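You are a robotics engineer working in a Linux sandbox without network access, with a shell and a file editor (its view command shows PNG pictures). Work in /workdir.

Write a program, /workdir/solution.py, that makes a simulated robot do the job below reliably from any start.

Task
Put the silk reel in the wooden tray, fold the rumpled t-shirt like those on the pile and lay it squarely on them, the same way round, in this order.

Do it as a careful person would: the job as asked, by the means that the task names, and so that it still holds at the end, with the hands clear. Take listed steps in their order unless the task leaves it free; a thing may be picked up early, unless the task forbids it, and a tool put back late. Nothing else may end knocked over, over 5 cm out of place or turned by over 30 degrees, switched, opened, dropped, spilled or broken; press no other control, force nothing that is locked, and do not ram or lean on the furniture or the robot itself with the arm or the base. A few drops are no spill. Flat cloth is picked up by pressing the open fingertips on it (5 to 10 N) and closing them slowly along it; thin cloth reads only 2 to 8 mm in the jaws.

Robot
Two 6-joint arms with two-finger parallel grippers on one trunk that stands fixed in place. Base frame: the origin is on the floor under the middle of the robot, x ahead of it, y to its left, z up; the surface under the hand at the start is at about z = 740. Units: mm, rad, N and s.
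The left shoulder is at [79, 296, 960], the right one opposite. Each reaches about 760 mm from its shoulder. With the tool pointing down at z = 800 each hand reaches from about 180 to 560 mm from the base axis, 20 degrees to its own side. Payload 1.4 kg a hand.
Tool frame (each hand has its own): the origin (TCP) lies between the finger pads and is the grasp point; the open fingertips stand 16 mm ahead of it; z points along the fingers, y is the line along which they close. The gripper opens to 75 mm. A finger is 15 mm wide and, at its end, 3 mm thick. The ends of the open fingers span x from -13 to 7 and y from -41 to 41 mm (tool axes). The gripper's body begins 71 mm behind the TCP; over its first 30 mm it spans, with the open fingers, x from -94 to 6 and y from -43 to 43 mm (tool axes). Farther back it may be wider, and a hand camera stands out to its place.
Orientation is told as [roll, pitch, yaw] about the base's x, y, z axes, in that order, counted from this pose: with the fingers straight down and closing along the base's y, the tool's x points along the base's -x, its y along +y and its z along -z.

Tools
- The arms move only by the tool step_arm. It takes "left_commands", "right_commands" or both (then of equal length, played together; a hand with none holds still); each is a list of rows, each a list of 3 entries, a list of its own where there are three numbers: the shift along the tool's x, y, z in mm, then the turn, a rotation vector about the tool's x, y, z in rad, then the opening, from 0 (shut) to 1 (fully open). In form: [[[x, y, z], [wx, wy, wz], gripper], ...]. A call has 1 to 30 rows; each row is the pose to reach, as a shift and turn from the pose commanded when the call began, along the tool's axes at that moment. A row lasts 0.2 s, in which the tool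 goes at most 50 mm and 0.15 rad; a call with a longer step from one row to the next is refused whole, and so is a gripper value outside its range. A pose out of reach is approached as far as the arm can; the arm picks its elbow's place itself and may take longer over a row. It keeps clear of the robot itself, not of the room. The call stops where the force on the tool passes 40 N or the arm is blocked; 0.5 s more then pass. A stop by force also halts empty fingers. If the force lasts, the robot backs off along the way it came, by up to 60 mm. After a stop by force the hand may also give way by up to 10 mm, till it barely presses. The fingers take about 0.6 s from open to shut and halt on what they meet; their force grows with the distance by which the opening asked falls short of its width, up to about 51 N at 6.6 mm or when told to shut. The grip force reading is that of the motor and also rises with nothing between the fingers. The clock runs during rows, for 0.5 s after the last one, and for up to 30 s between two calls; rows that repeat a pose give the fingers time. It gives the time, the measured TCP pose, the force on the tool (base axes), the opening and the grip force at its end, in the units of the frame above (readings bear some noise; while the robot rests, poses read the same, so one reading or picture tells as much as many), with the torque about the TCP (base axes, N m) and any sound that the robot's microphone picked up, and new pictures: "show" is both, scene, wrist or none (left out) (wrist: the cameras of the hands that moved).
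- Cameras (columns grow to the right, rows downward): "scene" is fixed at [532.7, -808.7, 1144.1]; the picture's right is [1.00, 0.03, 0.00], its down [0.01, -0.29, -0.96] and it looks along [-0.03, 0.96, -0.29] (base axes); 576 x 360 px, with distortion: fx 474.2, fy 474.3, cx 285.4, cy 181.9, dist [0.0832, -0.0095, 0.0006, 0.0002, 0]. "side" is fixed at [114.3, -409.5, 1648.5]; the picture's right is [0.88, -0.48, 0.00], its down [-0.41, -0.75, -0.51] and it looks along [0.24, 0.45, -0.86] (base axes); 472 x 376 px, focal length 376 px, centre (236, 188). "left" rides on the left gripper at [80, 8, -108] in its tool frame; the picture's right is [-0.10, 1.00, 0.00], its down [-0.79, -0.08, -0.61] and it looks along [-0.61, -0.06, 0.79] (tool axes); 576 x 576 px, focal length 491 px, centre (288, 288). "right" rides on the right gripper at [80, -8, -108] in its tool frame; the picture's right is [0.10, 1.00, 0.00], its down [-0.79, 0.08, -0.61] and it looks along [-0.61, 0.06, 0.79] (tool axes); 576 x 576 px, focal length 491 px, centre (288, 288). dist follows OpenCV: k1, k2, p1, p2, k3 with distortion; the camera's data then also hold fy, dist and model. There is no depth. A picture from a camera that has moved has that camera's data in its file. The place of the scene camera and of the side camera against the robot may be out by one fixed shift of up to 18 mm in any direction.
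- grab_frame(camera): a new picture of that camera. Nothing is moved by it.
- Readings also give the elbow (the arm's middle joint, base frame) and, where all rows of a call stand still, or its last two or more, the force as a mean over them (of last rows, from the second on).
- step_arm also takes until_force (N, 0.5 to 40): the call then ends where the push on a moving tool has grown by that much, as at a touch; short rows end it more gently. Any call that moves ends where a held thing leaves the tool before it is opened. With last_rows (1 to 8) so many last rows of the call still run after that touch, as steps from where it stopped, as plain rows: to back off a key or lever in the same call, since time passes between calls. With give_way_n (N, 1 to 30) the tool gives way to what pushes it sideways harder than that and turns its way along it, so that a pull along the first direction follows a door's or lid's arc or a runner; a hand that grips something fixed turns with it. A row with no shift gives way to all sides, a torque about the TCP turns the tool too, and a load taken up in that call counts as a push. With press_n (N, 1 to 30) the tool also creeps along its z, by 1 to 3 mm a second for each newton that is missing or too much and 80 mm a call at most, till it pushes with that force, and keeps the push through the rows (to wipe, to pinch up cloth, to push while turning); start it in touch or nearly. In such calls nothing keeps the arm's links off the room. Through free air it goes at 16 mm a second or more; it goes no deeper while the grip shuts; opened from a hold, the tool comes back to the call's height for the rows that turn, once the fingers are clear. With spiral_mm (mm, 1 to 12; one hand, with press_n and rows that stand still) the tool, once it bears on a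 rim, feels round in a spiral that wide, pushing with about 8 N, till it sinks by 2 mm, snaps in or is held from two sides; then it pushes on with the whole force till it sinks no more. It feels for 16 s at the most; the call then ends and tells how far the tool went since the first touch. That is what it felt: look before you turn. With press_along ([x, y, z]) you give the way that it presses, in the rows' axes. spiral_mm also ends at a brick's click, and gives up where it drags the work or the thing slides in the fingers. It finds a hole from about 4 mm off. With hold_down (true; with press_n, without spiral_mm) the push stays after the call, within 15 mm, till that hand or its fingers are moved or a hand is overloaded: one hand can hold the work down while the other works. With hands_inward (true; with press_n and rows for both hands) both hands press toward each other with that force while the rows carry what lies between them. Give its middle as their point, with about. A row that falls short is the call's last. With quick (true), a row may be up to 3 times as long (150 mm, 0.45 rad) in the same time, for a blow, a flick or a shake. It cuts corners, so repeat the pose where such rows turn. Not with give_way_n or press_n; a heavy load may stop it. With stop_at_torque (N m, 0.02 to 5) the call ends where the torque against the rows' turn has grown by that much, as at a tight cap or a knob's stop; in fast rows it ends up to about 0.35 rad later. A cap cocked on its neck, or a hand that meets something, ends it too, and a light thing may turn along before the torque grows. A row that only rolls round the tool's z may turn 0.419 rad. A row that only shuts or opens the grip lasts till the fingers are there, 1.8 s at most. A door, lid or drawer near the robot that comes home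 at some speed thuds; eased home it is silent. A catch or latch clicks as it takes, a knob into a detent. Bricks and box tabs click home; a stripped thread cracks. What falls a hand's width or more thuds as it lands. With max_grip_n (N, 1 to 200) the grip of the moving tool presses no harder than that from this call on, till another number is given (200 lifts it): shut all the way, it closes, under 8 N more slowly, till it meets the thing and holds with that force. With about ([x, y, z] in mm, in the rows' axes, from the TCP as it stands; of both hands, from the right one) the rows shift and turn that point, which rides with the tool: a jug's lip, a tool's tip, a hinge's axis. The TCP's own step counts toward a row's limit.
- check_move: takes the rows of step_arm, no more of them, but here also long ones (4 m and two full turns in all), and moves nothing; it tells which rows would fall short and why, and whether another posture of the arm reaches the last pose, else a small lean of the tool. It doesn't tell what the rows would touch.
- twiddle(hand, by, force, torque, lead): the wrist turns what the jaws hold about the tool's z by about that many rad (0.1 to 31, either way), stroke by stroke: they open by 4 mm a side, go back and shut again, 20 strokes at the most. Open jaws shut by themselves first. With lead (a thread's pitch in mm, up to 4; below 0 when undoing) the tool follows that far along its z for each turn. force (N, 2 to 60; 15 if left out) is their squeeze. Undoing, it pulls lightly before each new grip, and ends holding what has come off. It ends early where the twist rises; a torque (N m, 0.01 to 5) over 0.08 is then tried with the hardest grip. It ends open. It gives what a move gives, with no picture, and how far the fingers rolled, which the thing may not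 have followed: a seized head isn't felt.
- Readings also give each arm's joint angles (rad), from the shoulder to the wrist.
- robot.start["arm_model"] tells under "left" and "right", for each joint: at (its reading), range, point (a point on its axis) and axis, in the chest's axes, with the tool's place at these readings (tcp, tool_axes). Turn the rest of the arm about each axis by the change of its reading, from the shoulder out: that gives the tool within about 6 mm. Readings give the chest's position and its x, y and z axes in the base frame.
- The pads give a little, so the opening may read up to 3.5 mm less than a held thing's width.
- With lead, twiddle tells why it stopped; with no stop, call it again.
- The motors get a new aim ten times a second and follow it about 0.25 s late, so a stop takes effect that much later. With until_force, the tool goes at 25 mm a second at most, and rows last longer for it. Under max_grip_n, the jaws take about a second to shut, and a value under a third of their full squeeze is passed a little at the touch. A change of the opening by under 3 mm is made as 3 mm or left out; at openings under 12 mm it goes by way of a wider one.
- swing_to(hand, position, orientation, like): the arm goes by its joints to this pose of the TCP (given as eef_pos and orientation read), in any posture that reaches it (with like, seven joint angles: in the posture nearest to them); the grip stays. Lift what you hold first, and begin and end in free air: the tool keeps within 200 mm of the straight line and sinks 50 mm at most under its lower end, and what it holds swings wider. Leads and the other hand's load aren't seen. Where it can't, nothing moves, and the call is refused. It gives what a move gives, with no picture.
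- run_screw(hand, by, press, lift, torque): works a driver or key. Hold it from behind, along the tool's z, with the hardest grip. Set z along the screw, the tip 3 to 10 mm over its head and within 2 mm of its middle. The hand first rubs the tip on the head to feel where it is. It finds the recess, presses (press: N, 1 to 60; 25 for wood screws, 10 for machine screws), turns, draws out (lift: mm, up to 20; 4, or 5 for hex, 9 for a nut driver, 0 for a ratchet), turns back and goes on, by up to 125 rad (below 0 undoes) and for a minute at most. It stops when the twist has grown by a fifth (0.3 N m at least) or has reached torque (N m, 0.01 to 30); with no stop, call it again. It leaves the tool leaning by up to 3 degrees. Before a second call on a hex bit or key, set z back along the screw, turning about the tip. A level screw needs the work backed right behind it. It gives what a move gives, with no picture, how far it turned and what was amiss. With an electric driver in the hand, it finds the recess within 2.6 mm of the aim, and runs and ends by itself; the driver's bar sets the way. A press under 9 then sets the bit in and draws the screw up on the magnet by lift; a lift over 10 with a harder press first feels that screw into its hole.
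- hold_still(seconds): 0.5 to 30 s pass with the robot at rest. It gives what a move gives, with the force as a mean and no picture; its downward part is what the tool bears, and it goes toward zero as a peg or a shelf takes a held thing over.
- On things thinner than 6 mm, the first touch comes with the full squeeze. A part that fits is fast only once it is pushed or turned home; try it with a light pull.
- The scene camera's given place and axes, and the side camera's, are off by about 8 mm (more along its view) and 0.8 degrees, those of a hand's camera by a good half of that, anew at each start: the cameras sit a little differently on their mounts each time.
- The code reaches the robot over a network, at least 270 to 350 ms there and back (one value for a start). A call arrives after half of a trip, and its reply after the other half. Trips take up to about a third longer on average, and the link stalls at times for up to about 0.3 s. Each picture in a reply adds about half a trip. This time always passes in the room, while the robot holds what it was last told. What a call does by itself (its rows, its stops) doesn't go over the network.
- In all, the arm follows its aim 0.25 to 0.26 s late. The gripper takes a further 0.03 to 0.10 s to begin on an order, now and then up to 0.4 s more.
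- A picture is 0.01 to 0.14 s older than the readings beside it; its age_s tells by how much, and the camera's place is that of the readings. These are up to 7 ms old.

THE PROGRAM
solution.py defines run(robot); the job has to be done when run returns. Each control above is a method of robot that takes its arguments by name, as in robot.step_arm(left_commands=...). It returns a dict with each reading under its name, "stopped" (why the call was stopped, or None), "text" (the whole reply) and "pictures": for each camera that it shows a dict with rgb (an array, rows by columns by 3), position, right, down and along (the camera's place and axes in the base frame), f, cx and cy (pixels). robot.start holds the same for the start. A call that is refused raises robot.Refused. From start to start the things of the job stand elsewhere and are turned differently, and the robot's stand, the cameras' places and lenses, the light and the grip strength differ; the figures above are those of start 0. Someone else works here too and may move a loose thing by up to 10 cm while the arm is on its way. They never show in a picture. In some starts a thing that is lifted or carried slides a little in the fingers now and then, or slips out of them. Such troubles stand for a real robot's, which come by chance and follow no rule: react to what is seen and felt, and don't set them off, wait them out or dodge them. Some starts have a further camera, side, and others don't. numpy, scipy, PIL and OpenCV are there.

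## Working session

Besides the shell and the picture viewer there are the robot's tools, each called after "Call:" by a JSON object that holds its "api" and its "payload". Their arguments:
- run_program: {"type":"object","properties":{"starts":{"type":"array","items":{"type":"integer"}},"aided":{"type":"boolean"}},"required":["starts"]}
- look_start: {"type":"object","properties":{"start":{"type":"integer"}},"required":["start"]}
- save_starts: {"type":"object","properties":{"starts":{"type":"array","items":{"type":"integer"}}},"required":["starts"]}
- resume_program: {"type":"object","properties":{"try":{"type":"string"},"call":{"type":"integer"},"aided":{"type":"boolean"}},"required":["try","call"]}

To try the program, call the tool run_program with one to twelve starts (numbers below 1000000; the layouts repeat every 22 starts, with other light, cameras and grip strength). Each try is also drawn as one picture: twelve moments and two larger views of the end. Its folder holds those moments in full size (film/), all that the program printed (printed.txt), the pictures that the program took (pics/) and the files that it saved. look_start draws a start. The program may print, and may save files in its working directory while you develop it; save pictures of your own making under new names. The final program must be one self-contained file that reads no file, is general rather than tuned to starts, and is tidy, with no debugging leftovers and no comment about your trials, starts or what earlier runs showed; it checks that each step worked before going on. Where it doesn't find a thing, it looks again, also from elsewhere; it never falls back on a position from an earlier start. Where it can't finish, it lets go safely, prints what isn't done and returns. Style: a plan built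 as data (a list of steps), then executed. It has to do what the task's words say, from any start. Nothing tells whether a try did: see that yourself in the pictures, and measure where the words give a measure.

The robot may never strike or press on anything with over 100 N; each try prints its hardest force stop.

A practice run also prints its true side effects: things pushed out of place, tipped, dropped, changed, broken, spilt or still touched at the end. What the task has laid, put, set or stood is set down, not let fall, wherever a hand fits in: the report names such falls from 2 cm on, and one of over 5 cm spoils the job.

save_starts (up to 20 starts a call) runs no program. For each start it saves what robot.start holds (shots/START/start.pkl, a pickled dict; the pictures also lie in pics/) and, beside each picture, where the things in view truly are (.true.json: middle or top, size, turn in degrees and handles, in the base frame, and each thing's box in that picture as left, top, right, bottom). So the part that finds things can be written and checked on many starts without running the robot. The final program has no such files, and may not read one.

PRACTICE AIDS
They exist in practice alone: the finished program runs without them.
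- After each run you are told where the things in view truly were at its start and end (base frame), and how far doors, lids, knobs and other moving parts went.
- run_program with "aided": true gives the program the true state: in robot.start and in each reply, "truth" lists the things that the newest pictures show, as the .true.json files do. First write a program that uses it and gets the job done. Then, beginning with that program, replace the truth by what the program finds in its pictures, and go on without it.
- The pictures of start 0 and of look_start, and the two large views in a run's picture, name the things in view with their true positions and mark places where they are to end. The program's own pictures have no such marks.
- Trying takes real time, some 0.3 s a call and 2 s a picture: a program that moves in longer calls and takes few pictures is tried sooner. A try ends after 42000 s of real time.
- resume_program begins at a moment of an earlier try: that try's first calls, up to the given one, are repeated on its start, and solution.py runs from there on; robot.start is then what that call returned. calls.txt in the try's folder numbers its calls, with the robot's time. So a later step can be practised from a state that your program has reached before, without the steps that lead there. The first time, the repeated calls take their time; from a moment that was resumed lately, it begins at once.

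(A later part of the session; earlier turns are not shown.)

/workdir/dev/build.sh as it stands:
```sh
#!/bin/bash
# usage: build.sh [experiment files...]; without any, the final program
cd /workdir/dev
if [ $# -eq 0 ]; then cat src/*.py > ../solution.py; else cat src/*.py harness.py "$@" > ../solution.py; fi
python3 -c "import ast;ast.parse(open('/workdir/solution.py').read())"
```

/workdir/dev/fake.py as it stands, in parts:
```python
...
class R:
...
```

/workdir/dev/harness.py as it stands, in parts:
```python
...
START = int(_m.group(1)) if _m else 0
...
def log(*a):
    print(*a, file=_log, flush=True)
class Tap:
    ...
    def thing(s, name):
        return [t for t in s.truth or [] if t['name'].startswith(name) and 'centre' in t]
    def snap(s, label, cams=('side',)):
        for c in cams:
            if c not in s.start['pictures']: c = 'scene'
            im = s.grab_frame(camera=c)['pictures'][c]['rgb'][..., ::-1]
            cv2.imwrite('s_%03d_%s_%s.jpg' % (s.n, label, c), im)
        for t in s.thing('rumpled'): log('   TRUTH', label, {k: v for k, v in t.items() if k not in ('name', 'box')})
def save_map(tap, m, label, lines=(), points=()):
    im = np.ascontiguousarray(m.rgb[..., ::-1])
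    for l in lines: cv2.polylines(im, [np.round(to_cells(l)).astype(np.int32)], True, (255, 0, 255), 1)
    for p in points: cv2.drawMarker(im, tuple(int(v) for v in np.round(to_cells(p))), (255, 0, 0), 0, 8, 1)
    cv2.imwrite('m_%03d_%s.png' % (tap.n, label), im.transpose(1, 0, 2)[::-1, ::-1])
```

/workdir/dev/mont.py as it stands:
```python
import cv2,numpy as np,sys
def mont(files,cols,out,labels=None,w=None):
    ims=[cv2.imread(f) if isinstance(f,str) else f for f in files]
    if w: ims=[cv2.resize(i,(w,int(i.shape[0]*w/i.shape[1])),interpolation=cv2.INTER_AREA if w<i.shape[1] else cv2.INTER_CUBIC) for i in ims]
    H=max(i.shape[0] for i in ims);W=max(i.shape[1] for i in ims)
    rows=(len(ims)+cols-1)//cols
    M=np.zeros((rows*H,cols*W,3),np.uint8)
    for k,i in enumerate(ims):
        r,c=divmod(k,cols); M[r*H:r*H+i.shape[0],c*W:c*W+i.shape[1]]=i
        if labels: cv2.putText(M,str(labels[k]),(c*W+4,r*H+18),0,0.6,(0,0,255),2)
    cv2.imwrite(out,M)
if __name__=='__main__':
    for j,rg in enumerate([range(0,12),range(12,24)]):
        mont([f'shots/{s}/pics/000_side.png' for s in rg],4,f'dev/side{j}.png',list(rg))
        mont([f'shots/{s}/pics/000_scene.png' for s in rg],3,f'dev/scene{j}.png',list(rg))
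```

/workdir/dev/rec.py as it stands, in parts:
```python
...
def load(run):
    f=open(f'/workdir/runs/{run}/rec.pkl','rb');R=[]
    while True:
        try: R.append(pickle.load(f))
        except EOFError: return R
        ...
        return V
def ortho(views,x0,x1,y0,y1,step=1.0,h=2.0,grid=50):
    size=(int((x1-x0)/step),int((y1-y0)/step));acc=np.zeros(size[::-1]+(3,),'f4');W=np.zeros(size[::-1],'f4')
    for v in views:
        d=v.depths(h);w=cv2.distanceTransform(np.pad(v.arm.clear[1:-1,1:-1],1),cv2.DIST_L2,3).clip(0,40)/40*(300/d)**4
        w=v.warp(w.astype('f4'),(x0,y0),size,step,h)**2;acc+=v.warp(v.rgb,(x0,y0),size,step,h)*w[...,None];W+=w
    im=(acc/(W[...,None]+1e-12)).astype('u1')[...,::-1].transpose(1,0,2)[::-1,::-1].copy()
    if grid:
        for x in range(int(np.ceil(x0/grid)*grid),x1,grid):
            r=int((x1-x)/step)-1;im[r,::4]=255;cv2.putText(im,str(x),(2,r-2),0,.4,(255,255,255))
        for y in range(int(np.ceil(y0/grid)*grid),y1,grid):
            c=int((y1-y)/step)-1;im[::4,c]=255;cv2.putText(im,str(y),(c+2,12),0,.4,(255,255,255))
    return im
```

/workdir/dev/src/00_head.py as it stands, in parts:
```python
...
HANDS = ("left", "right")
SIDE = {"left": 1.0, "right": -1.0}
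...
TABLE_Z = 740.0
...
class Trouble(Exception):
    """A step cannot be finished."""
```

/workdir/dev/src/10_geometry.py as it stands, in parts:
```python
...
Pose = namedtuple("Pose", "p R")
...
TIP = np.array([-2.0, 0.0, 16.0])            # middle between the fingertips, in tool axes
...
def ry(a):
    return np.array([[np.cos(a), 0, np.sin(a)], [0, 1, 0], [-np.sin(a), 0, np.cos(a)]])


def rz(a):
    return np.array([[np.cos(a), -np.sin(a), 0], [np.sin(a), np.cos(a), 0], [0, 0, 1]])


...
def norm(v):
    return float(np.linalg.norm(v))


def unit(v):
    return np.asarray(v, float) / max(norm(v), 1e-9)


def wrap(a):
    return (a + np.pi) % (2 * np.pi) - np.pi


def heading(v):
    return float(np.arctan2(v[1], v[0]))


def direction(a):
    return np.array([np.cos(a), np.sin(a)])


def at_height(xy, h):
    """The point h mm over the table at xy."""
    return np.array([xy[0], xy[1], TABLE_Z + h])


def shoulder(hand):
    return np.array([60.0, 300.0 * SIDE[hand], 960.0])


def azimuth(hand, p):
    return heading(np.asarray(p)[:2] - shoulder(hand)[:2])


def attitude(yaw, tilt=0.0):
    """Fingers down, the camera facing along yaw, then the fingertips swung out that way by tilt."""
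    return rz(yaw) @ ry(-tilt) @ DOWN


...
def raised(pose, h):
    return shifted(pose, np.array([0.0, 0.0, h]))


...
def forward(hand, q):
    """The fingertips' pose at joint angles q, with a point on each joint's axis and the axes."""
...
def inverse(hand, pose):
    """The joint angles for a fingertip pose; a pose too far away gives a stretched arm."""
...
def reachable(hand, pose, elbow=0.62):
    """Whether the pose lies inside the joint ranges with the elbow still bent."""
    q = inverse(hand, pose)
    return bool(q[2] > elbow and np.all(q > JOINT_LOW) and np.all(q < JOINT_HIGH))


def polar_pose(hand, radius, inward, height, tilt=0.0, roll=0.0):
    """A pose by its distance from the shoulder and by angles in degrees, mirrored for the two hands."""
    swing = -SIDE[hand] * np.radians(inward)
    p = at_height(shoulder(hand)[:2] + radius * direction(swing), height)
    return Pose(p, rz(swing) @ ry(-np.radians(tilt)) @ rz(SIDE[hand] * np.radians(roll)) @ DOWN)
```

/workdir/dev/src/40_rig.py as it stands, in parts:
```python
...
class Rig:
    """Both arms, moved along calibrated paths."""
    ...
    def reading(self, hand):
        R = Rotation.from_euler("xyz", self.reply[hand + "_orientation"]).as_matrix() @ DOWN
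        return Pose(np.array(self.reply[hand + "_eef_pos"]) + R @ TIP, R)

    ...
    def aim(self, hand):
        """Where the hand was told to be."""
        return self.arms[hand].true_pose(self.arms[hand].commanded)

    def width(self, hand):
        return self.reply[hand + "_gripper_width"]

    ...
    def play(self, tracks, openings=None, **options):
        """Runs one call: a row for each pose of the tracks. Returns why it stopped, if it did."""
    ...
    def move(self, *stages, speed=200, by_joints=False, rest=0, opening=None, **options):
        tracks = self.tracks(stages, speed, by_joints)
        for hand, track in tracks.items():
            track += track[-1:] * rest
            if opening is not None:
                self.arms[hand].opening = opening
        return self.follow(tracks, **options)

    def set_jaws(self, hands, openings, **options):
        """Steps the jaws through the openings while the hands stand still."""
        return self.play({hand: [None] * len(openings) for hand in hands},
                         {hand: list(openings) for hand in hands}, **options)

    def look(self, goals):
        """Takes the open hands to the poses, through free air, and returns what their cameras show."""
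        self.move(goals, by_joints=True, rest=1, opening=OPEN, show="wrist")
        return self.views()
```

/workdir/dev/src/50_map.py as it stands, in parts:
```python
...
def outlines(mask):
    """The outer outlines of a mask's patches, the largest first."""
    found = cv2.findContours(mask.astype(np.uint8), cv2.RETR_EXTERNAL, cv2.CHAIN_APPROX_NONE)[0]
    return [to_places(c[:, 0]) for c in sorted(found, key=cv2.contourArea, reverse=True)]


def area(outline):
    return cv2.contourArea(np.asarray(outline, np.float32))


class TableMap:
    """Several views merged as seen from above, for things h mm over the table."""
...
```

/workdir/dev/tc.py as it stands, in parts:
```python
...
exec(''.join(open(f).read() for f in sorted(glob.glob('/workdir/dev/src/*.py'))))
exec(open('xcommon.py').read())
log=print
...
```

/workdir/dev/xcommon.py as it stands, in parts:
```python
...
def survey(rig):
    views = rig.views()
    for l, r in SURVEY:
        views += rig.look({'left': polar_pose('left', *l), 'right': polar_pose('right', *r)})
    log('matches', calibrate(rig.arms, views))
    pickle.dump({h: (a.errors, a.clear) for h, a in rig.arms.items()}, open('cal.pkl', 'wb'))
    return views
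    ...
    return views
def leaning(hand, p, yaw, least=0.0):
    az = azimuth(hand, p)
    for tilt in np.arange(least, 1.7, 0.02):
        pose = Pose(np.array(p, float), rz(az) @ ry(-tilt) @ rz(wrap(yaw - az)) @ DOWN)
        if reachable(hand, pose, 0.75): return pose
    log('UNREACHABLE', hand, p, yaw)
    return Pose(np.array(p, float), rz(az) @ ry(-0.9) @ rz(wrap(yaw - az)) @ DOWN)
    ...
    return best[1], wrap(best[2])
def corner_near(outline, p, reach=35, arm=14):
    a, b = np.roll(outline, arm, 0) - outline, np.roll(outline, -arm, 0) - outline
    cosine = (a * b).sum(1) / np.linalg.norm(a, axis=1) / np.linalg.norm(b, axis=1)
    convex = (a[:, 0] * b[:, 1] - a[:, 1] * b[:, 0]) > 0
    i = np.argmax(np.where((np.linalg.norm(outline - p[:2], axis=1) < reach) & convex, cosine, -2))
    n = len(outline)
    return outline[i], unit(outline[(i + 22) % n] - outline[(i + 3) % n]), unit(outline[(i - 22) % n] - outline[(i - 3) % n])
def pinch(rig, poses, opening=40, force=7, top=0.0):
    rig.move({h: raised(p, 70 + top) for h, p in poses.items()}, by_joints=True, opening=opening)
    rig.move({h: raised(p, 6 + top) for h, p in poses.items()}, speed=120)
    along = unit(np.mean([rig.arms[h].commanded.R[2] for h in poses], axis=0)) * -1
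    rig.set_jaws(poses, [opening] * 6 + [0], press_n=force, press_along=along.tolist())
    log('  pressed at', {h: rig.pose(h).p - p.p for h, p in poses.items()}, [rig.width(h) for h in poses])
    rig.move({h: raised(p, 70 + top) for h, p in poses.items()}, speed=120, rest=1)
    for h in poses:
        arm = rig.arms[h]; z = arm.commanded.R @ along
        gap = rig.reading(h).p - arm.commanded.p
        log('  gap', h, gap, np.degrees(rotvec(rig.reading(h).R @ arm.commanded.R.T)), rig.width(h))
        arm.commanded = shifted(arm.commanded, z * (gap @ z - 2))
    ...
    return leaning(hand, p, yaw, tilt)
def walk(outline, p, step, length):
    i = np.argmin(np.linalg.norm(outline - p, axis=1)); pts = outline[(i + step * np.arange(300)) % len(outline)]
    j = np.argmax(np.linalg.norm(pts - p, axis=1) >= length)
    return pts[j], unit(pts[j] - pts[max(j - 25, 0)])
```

```bash
cd /workdir/dev; cat > fitcol2.py <<'E'
from rec import *
D=pickle.load(open('col.pkl','rb'))
def frames(h,p):
    p=Pose(*p);q=inverse(h,p);t,pts,ax=forward(h,q);Rf=rz(q[0])@ry(q[1]+q[2]-np.pi/2);return np.r_[t.p-t.R@TIP,t.R.ravel(),pts[1:5].ravel(),ax[4],Rf[:,0]]
A=[];ya=[];B=[];yb=[]
for tr,f,w in D:
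    if f==1: continue
    if len(tr)==2 and w in('ok','the arm would meet the other arm'):
        rows=[(23,0)] if f is None else [(f-2,0),(f-1,1)]
        for i,y in rows: A.append([frames(h,tr[h][i]) for h in HANDS]);ya.append(y)
    if len(tr)==1:
        h=list(tr)[0]
        for i,y in ([(23,0)] if f is None else [(f-2,0),(f-1,1)]): B.append(frames(h,tr[h][i]));yb.append(y)
A,B,ya,yb=map(np.array,(A,B,ya,yb))
T0=np.array([[-5,25,0,10],[-5,35,-78,12],[-80,35,-78,14],[-44,0,-110,30],[-44,0,-166,30],[80,0,-108,12],[20,0,-112,6]],float)
def spheres(F,x):
    T=x[:28].reshape(7,4).copy();T[3:,1]=0;T=np.vstack([T,T[:3]*[1,-1,1,1]]);R=F[:,3:12].reshape(-1,3,3);J=F[:,12:24].reshape(-1,4,3);ax=F[:,24:27];fx=F[:,27:30]
    P=F[:,None,:3]+np.einsum('nij,kj->nki',R,T[:,:3])
    L=[J[:,3]+ax*x[35],J[:,3]+ax*x[37],J[:,2]]+[J[:,2]-fx*s for s in(45,90,135,180,225)]+[J[:,0]+(J[:,1]-J[:,0])*s for s in (0,.2,.4,.6,.8,1)]
    return np.concatenate([P,np.stack(L,1)],1),np.r_[T[:,3],x[36],x[38],x[28],[x[29]]*5,[x[30]]*6]
def gapA(x,who=False):
    (a,r),(b,_)=spheres(A[:,0],x),spheres(A[:,1],x)
    g=np.linalg.norm(a[:,:,None]-b[:,None],axis=3)-r[:,None]-r
    return np.sort(np.unravel_index(g.reshape(len(g),-1).argmin(1),g.shape[1:]),0).T if who else g.min((1,2))
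def gapB(x):
    a,r=spheres(B,x);t=a[:,:12]
    box=np.hypot(np.maximum(t[...,0]-x[31],0),np.maximum(np.maximum(t[...,2]-x[32],x[33]-t[...,2]),0))-r[:12]
    own=(np.linalg.norm(t[:,:,None]-a[:,None,18:],axis=3)-r[:12,None]-x[34]).min(2)
    return np.minimum(box,own).min(1)
x0=np.r_[T0.ravel(),32,25,30,170,870,820,40,55,32,100,30]
def res(d):
    x=x0+d-100;g=np.r_[gapA(x),gapB(x)];y=np.r_[ya,yb]
    return np.r_[np.where(y==1,np.maximum(g+1,0),np.minimum(g-1,0)),(x-x0)*.4]
x=x0+least_squares(res,x0*0+100,diff_step=3e-3,max_nfev=60).x-100
print(x[:28].reshape(7,4).round(),x[28:].round())
for n,g,y in(('arms',gapA(x),ya),('body',gapB(x),yb)):
    print(n,'colliding gap pct',np.percentile(g[y==1],[5,50,90,95,99,100]),'free',np.percentile(g[y==0],[0,1,5,10,50]))
import collections;print(collections.Counter(map(tuple,gapA(x,True)[ya==1].tolist())).most_common(25))
E
python3 fitcol2.py
```

```text
[[  -1.   29.    1.    7.]
 [  -1.   46.  -73.   12.]
 [-104.   57.  -58.   15.]
 [ -50.    0. -130.    9.]
 [ -27.    0. -178.   12.]
 [  76.    0. -128.   11.]
 [  21.    0. -114.    8.]] [ 27.  12.  49. 167. 873. 819.  57.  53.  13. 122.  15.]
arms colliding gap pct [-14.12   2.88  19.64  26.58  42.32  56.08] free [-55.41 -28.04 -13.52  -8.95   9.13]
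body colliding gap pct [-12.84  -3.47   2.53   3.91   8.    12.52] free [-14.91 -13.64  -3.84  -1.05   7.65]
[((11, 12), 29), ((2, 3), 25), ((11, 11), 15), ((9, 12), 14), ((10, 11), 14), ((2, 12), 13), ((11, 23), 12), ((3, 9), 9), ((2, 10), 9), ((11, 14), 9), ((12, 23), 9), ((4, 11), 8), ((4, 9), 8), ((2, 4), 7), ((9, 10), 7), ((2, 8), 7), ((6, 9), 6), ((9, 11), 5), ((0, 7), 5), ((9, 9), 5), ((2, 2), 5), ((1, 9), 5), ((11, 13), 4), ((0, 0), 4), ((2, 9), 3)]
```

```bash
cd /workdir/dev; cat > src/12_postures.py <<'E'


# ---------------------------------------------------------------- choosing postures
# The hand as balls (x, y, z, radius) in tool axes: the fingers, the rail, the barrel and the camera.

HAND_BALLS = np.array([(-8, 0, -20, 24), (-5, 42, -75, 14), (-5, -42, -75, 14), (-85, 48, -68, 20), (-85, -48, -68, 20),
                       (-44, 0, -115, 32), (-44, 0, -166, 32), (20, 0, -113, 10), (78, 0, -122, 16)], float)
ARM_RADII = np.array([32, 30, 36] + [28] * 5 + [45] * 6, float)
RADII = np.r_[HAND_BALLS[:, 3], ARM_RADII]
PLATFORM_FRONT, PLATFORM_LOW, PLATFORM_HIGH = 165.0, 819.0, 872.0


def balls(hand, pose):
    """The centres of the balls that stand for the hand, the wrist, the forearm and the upper arm."""
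    q = inverse(hand, pose)
    _, points, axes = forward(hand, q)
    forearm = (rz(q[0]) @ ry(q[1] + q[2] - np.pi / 2))[:, 0]
    return np.vstack([pose.p + (HAND_BALLS[:, :3] - TIP) @ pose.R.T, points[4] + np.outer([55, 106], axes[4]),
                      points[3] - np.outer(np.arange(6) * 45, forearm), np.linspace(points[1], points[2], 6)])


def gaps_between(a, b, radii_a=RADII, radii_b=RADII):
    return np.linalg.norm(a[..., :, None, :] - b[..., None, :, :], axis=-1) - radii_a[:, None] - radii_b


def clearance(centres):
    """How far a hand and its wrist keep from the table, the robot's platform and their own upper arm."""
    (x, _, z), r = centres[1:11].T, RADII[1:11]
    platform = np.hypot(np.maximum(x - PLATFORM_FRONT, 0), np.maximum(np.abs(z - (PLATFORM_HIGH + PLATFORM_LOW) / 2)
                                                                      - (PLATFORM_HIGH - PLATFORM_LOW) / 2, 0))
    own = gaps_between(centres[1:11], centres[-6:], r, RADII[-6:] + 8)
    return min((platform - r).min(), (z - r - TABLE_Z).min() - 8, own.min())


def angles_of(pose):
    """The yaw and the tilt of a pose whose fingertips are level."""
    yaw = heading(pose.R[:, 1]) - np.pi / 2
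    return wrap(yaw), float(np.arctan2(pose.R[:2, 2] @ direction(yaw), -pose.R[2, 2]))


Wish = namedtuple("Wish", "yaw tilt firmness", defaults=(0.0, 2.0))


def candidates(hand, point, wish, rise, most):
    """Poses at the point that the arm can take, also a little higher: (cost, pose, balls), the best first."""
    grid = [(wish.firmness * turn ** 2 + (tilt - wish.tilt) ** 2, wish.yaw + turn, tilt)
            for turn in np.radians(np.arange(-104, 105, 8)) for tilt in np.radians(np.arange(-32, 93, 4))]
    found = []
    for cost, yaw, tilt in sorted(grid):
        pose = Pose(np.asarray(point, float), attitude(yaw, tilt))
        if reachable(hand, pose) and (not rise or reachable(hand, raised(pose, rise))):
            centres = balls(hand, pose)
            if clearance(centres) > 0 and (not rise or clearance(balls(hand, raised(pose, rise))) > 0):
                found.append((cost, pose, centres))
                if len(found) == most:
                    break
    return found


def postures(points, wishes, rise=0.0):
    """Poses at the points, as near to the wished yaw and tilt as reach and the other arm allow, or None."""
    for most in (1, 25, 150):
        found = [candidates(hand, point, wishes[hand], rise, most) for hand, point in points.items()]
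        if not all(found):
            return None
        if len(found) == 1:
            return {hand: found[0][0][1] for hand in points}
        others = np.array([c[2] for c in found[1]])
        pairs = [(a[0] + b[0], a[1], b[1]) for a in found[0]
                 for b, gap in zip(found[1], gaps_between(a[2], others).min(axis=(1, 2))) if gap > 6]
        if pairs:
            return dict(zip(points, min(pairs, key=lambda pair: pair[0])[1:]))
    return None
E
cat > tpost.py <<'E'
from rec import *
D=pickle.load(open('col.pkl','rb'));A=[];B=[]
for tr,f,w in D:
    if f==1: continue
    rows=[(23,0)] if f is None else [(f-2,0),(f-1,1)]
    for i,y in rows:
        if len(tr)==2 and w in('ok','the arm would meet the other arm'): A.append((y,gaps_between(*[balls(h,Pose(*tr[h][i])) for h in HANDS]).min()))
        if len(tr)==1: h=list(tr)[0];B.append((y,clearance(balls(h,Pose(*tr[h][i])))))
for X in map(np.array,(A,B)): print('colliding',np.percentile(X[X[:,0]==1,1],[5,50,90,95,99,100]),'free',np.percentile(X[X[:,0]==0,1],[1,5,10,50]))
def show(l,r,wl,wr,rise=0):
    t=time.time();P=postures({'left':at_height(l[:2],l[2]),'right':at_height(r[:2],r[2])},{'left':Wish(*wl),'right':Wish(*wr)},rise)
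    print(l,r,P and [np.degrees(angles_of(p)).round() for p in P.values()],'%.2f s'%(time.time()-t))
for yc in (-65,0,65):
    show((595,yc+92,0),(235,yc+92,0),(0,),(0,),50)
    show((595,yc-70,165),(235,yc-70,165),(0,),(0,))
    show((595,yc+70,165),(235,yc+70,165),(0,),(0,))
    show((595,yc+70,350),(235,yc+70,350),(0,),(0,))
    show((410,yc+85,0),(410,yc-85,0),(-1.57,),(1.57,),50)
for px,py in ((338,-217),(338,-367),(388,-417),(388,-467)):
    for x,h in ((135,250),(60,190),(0,130),(-105,50)): show((px+x,py+85,h),(px+x,py-85,h),(-1.57,),(1.57,))
E
python3 tpost.py
```

```text
colliding [-35.43 -14.18  11.09  16.38  27.65  46.06] free [-50.01 -41.52 -34.14  -5.34]
colliding [-14.88  -2.06   7.2   11.06  30.41  51.32] free [-10.58  -7.16  -4.45   8.76]
(595, 27, 0) (235, 27, 0) [array([ 0., 32.]), array([ 0., -8.])] 0.01 s
(595, -135, 165) (235, -135, 165) [array([-16.,  60.]), array([0., 8.])] 0.04 s
(595, 5, 165) (235, 5, 165) [array([ 0., 40.]), array([ 0., -4.])] 0.03 s
(595, 5, 350) (235, 5, 350) [array([-8., 60.]), array([16., 28.])] 0.01 s
(410, 20, 0) (410, -150, 0) [array([-90.,  12.]), array([90., 16.])] 0.03 s
(595, 92, 0) (235, 92, 0) [array([ 0., 24.]), array([ 0., -8.])] 0.00 s
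(595, -70, 165) (235, -70, 165) [array([-16.,  48.]), array([0., 0.])] 0.01 s
(595, 70, 165) (235, 70, 165) [array([ 0., 32.]), array([ 0., -8.])] 0.03 s
(595, 70, 350) (235, 70, 350) [array([ 0., 56.]), array([16., 36.])] 0.01 s
(410, 85, 0) (410, -85, 0) [array([-90.,  12.]), array([90., 16.])] 0.03 s
(595, 157, 0) (235, 157, 0) [array([ 0., 20.]), array([-8., -8.])] 0.01 s
(595, -5, 165) (235, -5, 165) [array([-8., 40.]), array([0., 0.])] 0.01 s
(595, 135, 165) (235, 135, 165) [array([ 0., 32.]), array([-8.,  0.])] 0.03 s
(595, 135, 350) (235, 135, 350) [array([-8., 48.]), array([16., 48.])] 0.01 s
(410, 150, 0) (410, -20, 0) [array([-90.,  12.]), array([90., 16.])] 0.03 s
(473, -132, 250) (473, -302, 250) [array([-74.,  48.]), array([106., -12.])] 0.01 s
(398, -132, 190) (398, -302, 190) [array([-82.,  28.]), array([90.,  0.])] 0.00 s
(338, -132, 130) (338, -302, 130) [array([-90.,  16.]), array([90., 12.])] 0.02 s
(233, -132, 50) (233, -302, 50) [array([-90.,  12.]), array([90., 16.])] 0.02 s
(473, -282, 250) (473, -452, 250) [array([-74.,  72.]), array([ 90., -16.])] 0.01 s
(398, -282, 190) (398, -452, 190) [array([-82.,  56.]), array([90.,  0.])] 0.01 s
(338, -282, 130) (338, -452, 130) [array([-82.,  44.]), array([90.,  0.])] 0.01 s
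(233, -282, 50) (233, -452, 50) [array([-90.,  32.]), array([82.,  0.])] 0.00 s
(523, -332, 250) (523, -502, 250) None 0.04 s
(448, -332, 190) (448, -502, 190) [array([-74.,  72.]), array([90.,  0.])] 0.01 s
(388, -332, 130) (388, -502, 130) [array([-74.,  60.]), array([90.,  0.])] 0.01 s
(283, -332, 50) (283, -502, 50) [array([-90.,  48.]), array([82., -4.])] 0.01 s
(523, -382, 250) (523, -552, 250) None 0.04 s
(448, -382, 190) (448, -552, 190) None 0.04 s
(388, -382, 130) (388, -552, 130) [array([-74.,  76.]), array([82.,  0.])] 0.01 s
(283, -382, 50) (283, -552, 50) [array([-90.,  60.]), array([74.,  0.])] 0.01 s
```

```bash
cd /workdir/dev; python3 - <<'E'
s=open('src/12_postures.py').read()
s=s.replace("""            for turn in np.radians(np.arange(-104, 105, 8)) for tilt in np.radians(np.arange(-32, 93, 4))]""","""            for turn in np.r_[np.radians(np.arange(-104, 105, 8)), wrap(azimuth(hand, point) - wish.yaw)]
            for tilt in np.radians(np.arange(-32, 101, 4))]""").replace("if gap > 6]","if gap > 12]")
open('src/12_postures.py','w').write(s)
s=open('xcommon.py').read()
s=s[:s.index('def leaning')]+s[s.index('def corner_near'):s.index('def pinch(rig')]+s[s.index('def walk'):]+'''
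def solve(points, wishes, rise=0.0):
    P = postures(points, wishes, rise); k = 0
    while P is None:
        k += 1; log('UNREACHABLE', points)
        if k > 12: raise Trouble('no posture')
        points = {h: p + (8 * unit(shoulder(h) - p) * [1, 1, 0] if not candidates(h, p, wishes[h], rise, 1) else 0) for h, p in points.items()}
        P = postures(points, wishes, rise)
    return P
def pinch(rig, points, wishes, opening=32, style='p', force=7, top=0.0):
    poses = solve(points, wishes, 45)
    log('pinch', {h: (p.p, np.degrees(angles_of(p))) for h, p in poses.items()})
    over = solve({h: p.p + [0, 0, 110] for h, p in poses.items()}, {h: Wish(*angles_of(p)) for h, p in poses.items()})
    rig.move(over, by_joints=True, opening=opening)
    rig.move({h: raised(p, 45) for h, p in poses.items()}, {h: raised(p, 10 + top) for h, p in poses.items()}, speed=120)
    log('  over at', {h: rig.pose(h).p - p.p for h, p in poses.items()})
    if style in 'pq':
        depth = {h: force / 7 * 0.06 * norm((p.p - shoulder(h))[:2]) for h, p in poses.items()}
        steps = (list(np.arange(opening - 4, 12, -4)) if style == 'p' else []) + [0]
        rig.play({h: [raised(p, -depth[h] * s) for s in [0, .35, .7, 1, 1] + [1] * len(steps)] for h, p in poses.items()}, {h: [opening] * 5 + steps for h in poses})
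    else:
        for h in poses: rig.set_jaws([h], [opening] * 6 + [0], press_n=force, press_along=(-rig.arms[h].commanded.R[2]).tolist())
    log('  pressed at', {h: rig.pose(h).p - p.p for h, p in poses.items()}, [rig.width(h) for h in poses])
    rig.move({h: raised(p, 45 if style in 'pq' else 70) for h, p in poses.items()}, speed=120, rest=1)
    for h in poses:
        arm = rig.arms[h]; gap = rig.reading(h).p - arm.commanded.p
        log('  gap', h, gap, rig.width(h))
        if style == 'f': arm.commanded = raised(arm.commanded, gap[2] + 2)
    return {h: Wish(*angles_of(p)) for h, p in poses.items()}
def carry(rig, wishes, *stages, **k):
    P = [solve(s, wishes) for s in stages]
    log('carry', [[np.degrees(angles_of(p)).round() for p in s.values()] for s in P])
    return rig.move(*P, **k)
def release(rig, hands, opening=26, up=70):
    rig.set_jaws(hands, [opening])
    carry(rig, {h: Wish(*angles_of(rig.aim(h))) for h in hands}, {h: rig.aim(h).p + [0, 0, up] for h in hands}, speed=150)
def park(rig):
    over = solve({h: at_height(rig.aim(h).p, max(rig.aim(h).p[2] - TABLE_Z, 150)) + [0, SIDE[h] * 40, 0] for h in HANDS}, {h: Wish(*angles_of(rig.aim(h))) for h in HANDS})
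    rig.move(over)
def gaze(rig, poses):
    views = []
    for l, r in poses: views += rig.look({'left': polar_pose('left', *l), 'right': polar_pose('right', *r)})
    return views
STRIP = [((480, 20, 180, 15, 0),) * 2, ((400, 25, 210, 0, 0),) * 2, ((290, 35, 220, -8, 0),) * 2]
PILE = [((300, 0, 240, 0, 0), (300, -10, 240, 0, 0)), ((300, 0, 240, 0, 0), (420, -10, 200, 5, 0))]
def shot(tap, views, label, box=(140, 680, -330, 270)):
    cv2.imwrite('o_%03d_%s.jpg' % (tap.n, label), ortho(views, *box, grid=100))
'''
r=open('rec.py').read();s+=r[r.index('def ortho'):]
open('xcommon.py','w').write(s)
E
cat > exp6.py <<'E'
# style, opening, span, seam place, mode
VARIANTS = {15: ('p', 32, 355, 30, 0), 37: ('q', 32, 362, 30, 0), 59: ('f', 32, 355, 30, 1), 81: ('p', 24, 345, 30, 1), 103: ('p', 40, 355, 30, 2),
            16: ('p', 32, 355, 30, 2), 38: ('q', 26, 355, 30, 1), 60: ('p', 32, 370, 30, 0), 0: ('p', 32, 355, 30, 1), 6: ('f', 32, 355, 30, 0)}
def run(robot):
    tap = Tap(robot); rig = Rig(tap); style, opening, span, seam_u, mode = VARIANTS[START]; log(VARIANTS[START])
    T = tap.thing('rumpled')[0]; c = np.array(T['own_corners']); yc = {15: -10, 16: -10, 0: 50, 6: 60}[START % 22]
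    pile = np.array({15: (338, -367), 16: (338, -417), 0: (338, -267), 6: (338, -267)}[START % 22], float)
    views = survey(rig); m = TableMap(views)
    out = min(outlines(m.cloth)[:2], key=lambda o: norm(o.mean(0) - T['centre'][:2]))
    tipc, e1, e2 = corner_near(out, c[2])
    edge, _ = walk(out, tipc, 1 if e1[0] > e2[0] else -1, 192)
    axis = heading(edge - tipc) - np.radians(57.7)
    p, hem, seam = corner_near(out, c[1])
    if hem[0] > seam[0]: hem, seam = seam, hem
    points = {'right': at_height(edge - 18 * direction(axis), 0), 'left': at_height(p + 64 * hem + 35 * seam, 0)}
    save_map(tap, m, 'start', [out], list(points.values()))
    wishes = pinch(rig, points, {'right': Wish(axis), 'left': Wish(heading(seam))}, opening, style)
    wishes = {h: Wish(0.0) for h in HANDS}
    def line(u, h, x=595, s=span): return {'right': at_height([x, yc + u], h), 'left': at_height([x - s, yc + u], h)}
    a, b = points['right'], points['left']
    carry(rig, wishes, {'right': a + [0, 30, 120], 'left': b + [-10, 20, 120]}, line(-20, 260, s=span - 20), line(-40, 370), rest=2)
    tap.snap('hang', ('side', 'scene'))
    if mode == 0:
        carry(rig, wishes, line(-90, 345), line(-50, 290), line(40, 240), line(100, 180), speed=120); tap.snap('turn', ('side', 'scene'))
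        carry(rig, wishes, line(60, 165), line(-20, 85), line(-80, 25), line(-92, 8), speed=120)
    elif mode == 1:
        carry(rig, wishes, line(-110, 340), line(-70, 270), line(50, 235), line(110, 175), line(110, 150), speed=120); tap.snap('turn', ('side', 'scene'))
        carry(rig, wishes, line(60, 140), line(-20, 80), line(-80, 25), line(-92, 8), speed=120)
    else:
        carry(rig, wishes, line(-90, 345), line(-50, 290), line(40, 240), line(100, 180), speed=120); tap.snap('turn', ('side', 'scene'))
        carry(rig, wishes, line(40, 170), line(-30, 125), line(-75, 60), line(-92, 8), speed=120)
    tap.snap('down')
    release(rig, HANDS); park(rig)
    views = gaze(rig, STRIP); shot(tap, views, 'strip'); tap.snap('strip', ('scene',))
    m = TableMap(views, 8)
    out = min([o for o in outlines(m.cloth) if area(o) > 20000], key=lambda o: abs(o.mean(0)[1] - yc))
    top, low = out[:, 0].max(), out[:, 0].min(); x = top - 226
    near = out[np.abs(out[:, 0] - x) < 12]
    log('strip', low, top, near[:, 1].min(), near[:, 1].max())
    points = {'left': at_height([x, near[:, 1].max() - 12], 0), 'right': at_height([x, near[:, 1].min() + 12], 0)}
    save_map(tap, m, 'strip', [out], list(points.values()))
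    wishes = pinch(rig, points, {'left': Wish(-np.pi / 2, 0.2), 'right': Wish(np.pi / 2, 0.2)}, opening + 6, style, top=8)
    w = points['left'][1] - points['right'][1]; y0 = (points['left'][1] + points['right'][1]) / 2
    def bar(x, y, h): return {k: at_height([x, y + SIDE[k] * w / 2], h) for k in HANDS}
    px, py = pile
    carry(rig, wishes, bar(x, y0, 150), bar(x + 20, y0, 285), speed=120, rest=2); tap.snap('half', ('side', 'scene'))
    carry(rig, wishes, bar(px + 130, py, 285), speed=150, rest=3); tap.snap('over', ('side', 'scene'))
    carry(rig, wishes, bar(px + 135, py, 250), bar(px + 75, py, 215), bar(px - 20, py, 140), bar(px - 90, py, 75), bar(px - 108, py, 55), speed=100)
    tap.snap('laid')
    release(rig, HANDS); park(rig)
    shot(tap, gaze(rig, PILE), 'end', (140, 680, int(py) - 300, int(py) + 300)); tap.snap('end', ('side', 'scene'))
E
./build.sh xcommon.py exp6.py; for s in 15 16 0 6; do python3 fake.py $s 2>&1 | tail -3; grep -E "^pinch|UNREACH|carry" /tmp/dry_start$s/log.txt | sed 's/array//g'; done
```

```text
pinch {'right': (([526. , -19.5, 740. ]), ([-1.7, 20. ])), 'left': (([ 390. , -125.2,  740. ]), ([17.4, 24. ]))}
carry [[([16., 32.]), ([-8., 36.])], [([16., 44.]), ([-8., 32.])], [([ 0., 60.]), ([-16.,  40.])]]
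carry [[([ 0., 52.]), ([-16.,  40.])], [([ 0., 48.]), ([-8., 36.])], [([16., 48.]), ([ 0., 16.])], [([16., 52.]), ([ 0., 12.])]]
carry [[([16., 44.]), ([0., 4.])], [([ 0., 32.]), ([0., 0.])], [([ 0., 24.]), ([0., 0.])], [([ 8., 20.]), ([ 0., -4.])]]
carry [[([-0., -4.]), ([ 8., 24.])]]
pinch {'left': (([340.,  50., 740.]), ([-90.,  12.])), 'right': (([ 340., -122.,  740.]), ([90., 20.]))}
carry [[([-90.,  12.]), ([90., 20.])], [([-90.,  16.]), ([90., 20.])]]
carry [[([-74.,  72.]), ([ 98., -20.])]]
carry [[([-74.,  72.]), ([ 98., -12.])], [([-82.,  60.]), ([90., 12.])], [([-90.,  44.]), ([82., 16.])], [([-90.,  32.]), ([82.,  4.])], [([-90.,  32.]), ([82.,  0.])]]
carry [[([-90.,  36.]), ([82.,  0.])]]
pinch {'right': (([ 560. , -138.9,  740. ]), ([-3.4, 12. ])), 'left': (([284.6, -85.5, 740. ]), ([-17.5,   0. ]))}
carry [[([ 0., 20.]), ([0., 0.])], [([16., 44.]), ([-8., 32.])], [([ 0., 60.]), ([-16.,  40.])]]
carry [[([ 0., 52.]), ([-16.,  40.])], [([ 0., 48.]), ([-8., 36.])], [([16., 48.]), ([ 0., 16.])], [([16., 52.]), ([ 0., 12.])]]
carry [[([ 8., 44.]), ([  0., -12.])], [([ 0., 32.]), ([ 0., -4.])], [([ 0., 24.]), ([0., 0.])], [([ 8., 20.]), ([ 0., -4.])]]
carry [[([-0., -4.]), ([ 8., 24.])]]
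pinch {'left': (([368.,  62., 740.]), ([-90.,  12.])), 'right': (([ 368., -168.,  740.]), ([90., 12.]))}
carry [[([-90.,  12.]), ([90., 12.])], [([-90.,  20.]), ([90., 20.])]]
carry [[([-74.,  80.]), ([ 90., -24.])]]
carry [[([-74.,  76.]), ([ 90., -16.])], [([-82.,  64.]), ([82.,  4.])], [([-90.,  48.]), ([82., -4.])], [([-82.,  36.]), ([74., -4.])], [([-90.,  36.]), ([74., -8.])]]
carry [[([-90.,  40.]), ([74., -8.])]]
pinch {'right': (([504.1,  24.1, 740. ]), ([-6.8, 20. ])), 'left': (([225.,  98., 740.]), ([-20.2,  -8. ]))}
carry [[([ 0., 28.]), ([0., 0.])], [([ 8., 52.]), ([-8., 24.])], [([ 8., 64.]), ([-8., 40.])]]
carry [[([ 8., 52.]), ([-16.,  32.])], [([ 8., 48.]), ([-8., 28.])], [([ 8., 60.]), ([ 0., 16.])], [([16., 64.]), ([0., 8.])], [([16., 64.]), ([0., 8.])]]
carry [[([16., 52.]), ([0., 8.])], [([ 0., 40.]), ([0., 0.])], [([ 8., 28.]), ([0., 0.])], [([ 0., 28.]), ([ 0., -4.])]]
carry [[([-0., -4.]), ([-0., 32.])]]
pinch {'left': (([330., 248., 740.]), ([-90.,  12.])), 'right': (([330., -66., 740.]), ([90., 12.]))}
carry [[([-90.,  12.]), ([90., 12.])], [([-82.,  16.]), ([90., 16.])]]
carry [[([-82.,  52.]), ([106., -16.])]]
carry [[([-82.,  48.]), ([98., -8.])], [([-90.,  32.]), ([90., 12.])], [([-90.,  12.]), ([90., 12.])], [([-90.,  12.]), ([82., 12.])], [([-90.,  12.]), ([82.,  8.])]]
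carry [[([-90.,  12.]), ([82.,  8.])]]
pinch {'right': (([558.1,  96.6, 740. ]), ([20.4, 40. ])), 'left': (([446.4,  -7.5, 740. ]), ([18.5, 48. ]))}
carry [[([-8., 64.]), ([-16.,   4.])], [([16., 52.]), ([-8., 20.])], [([16., 64.]), ([-16.,  32.])]]
carry [[([ 8., 56.]), ([-8., 36.])], [([16., 52.]), ([ 0., 20.])], [([16., 60.]), ([ 0., 12.])], [([16., 64.]), ([0., 8.])]]
carry [[([16., 56.]), ([0., 8.])], [([ 8., 40.]), ([0., 0.])], [([ 0., 32.]), ([0., 0.])], [([ 0., 28.]), ([ 0., -4.])]]
carry [[([-0., -4.]), ([-0., 32.])]]
pinch {'left': (([362., 290., 740.]), ([-90.,  12.])), 'right': (([362.,  48., 740.]), ([90., 12.]))}
carry [[([-90.,  12.]), ([90., 12.])], [([-74.,  20.]), ([90., 28.])]]
carry [[([-82.,  56.]), ([106., -16.])]]
carry [[([-82.,  52.]), ([ 98., -12.])], [([-82.,  36.]), ([90., 12.])], [([-90.,  16.]), ([90., 12.])], [([-90.,  12.]), ([90., 12.])], [([-90.,  12.]), ([90.,  8.])]]
carry [[([-90.,  12.]), ([90.,  8.])]]
```

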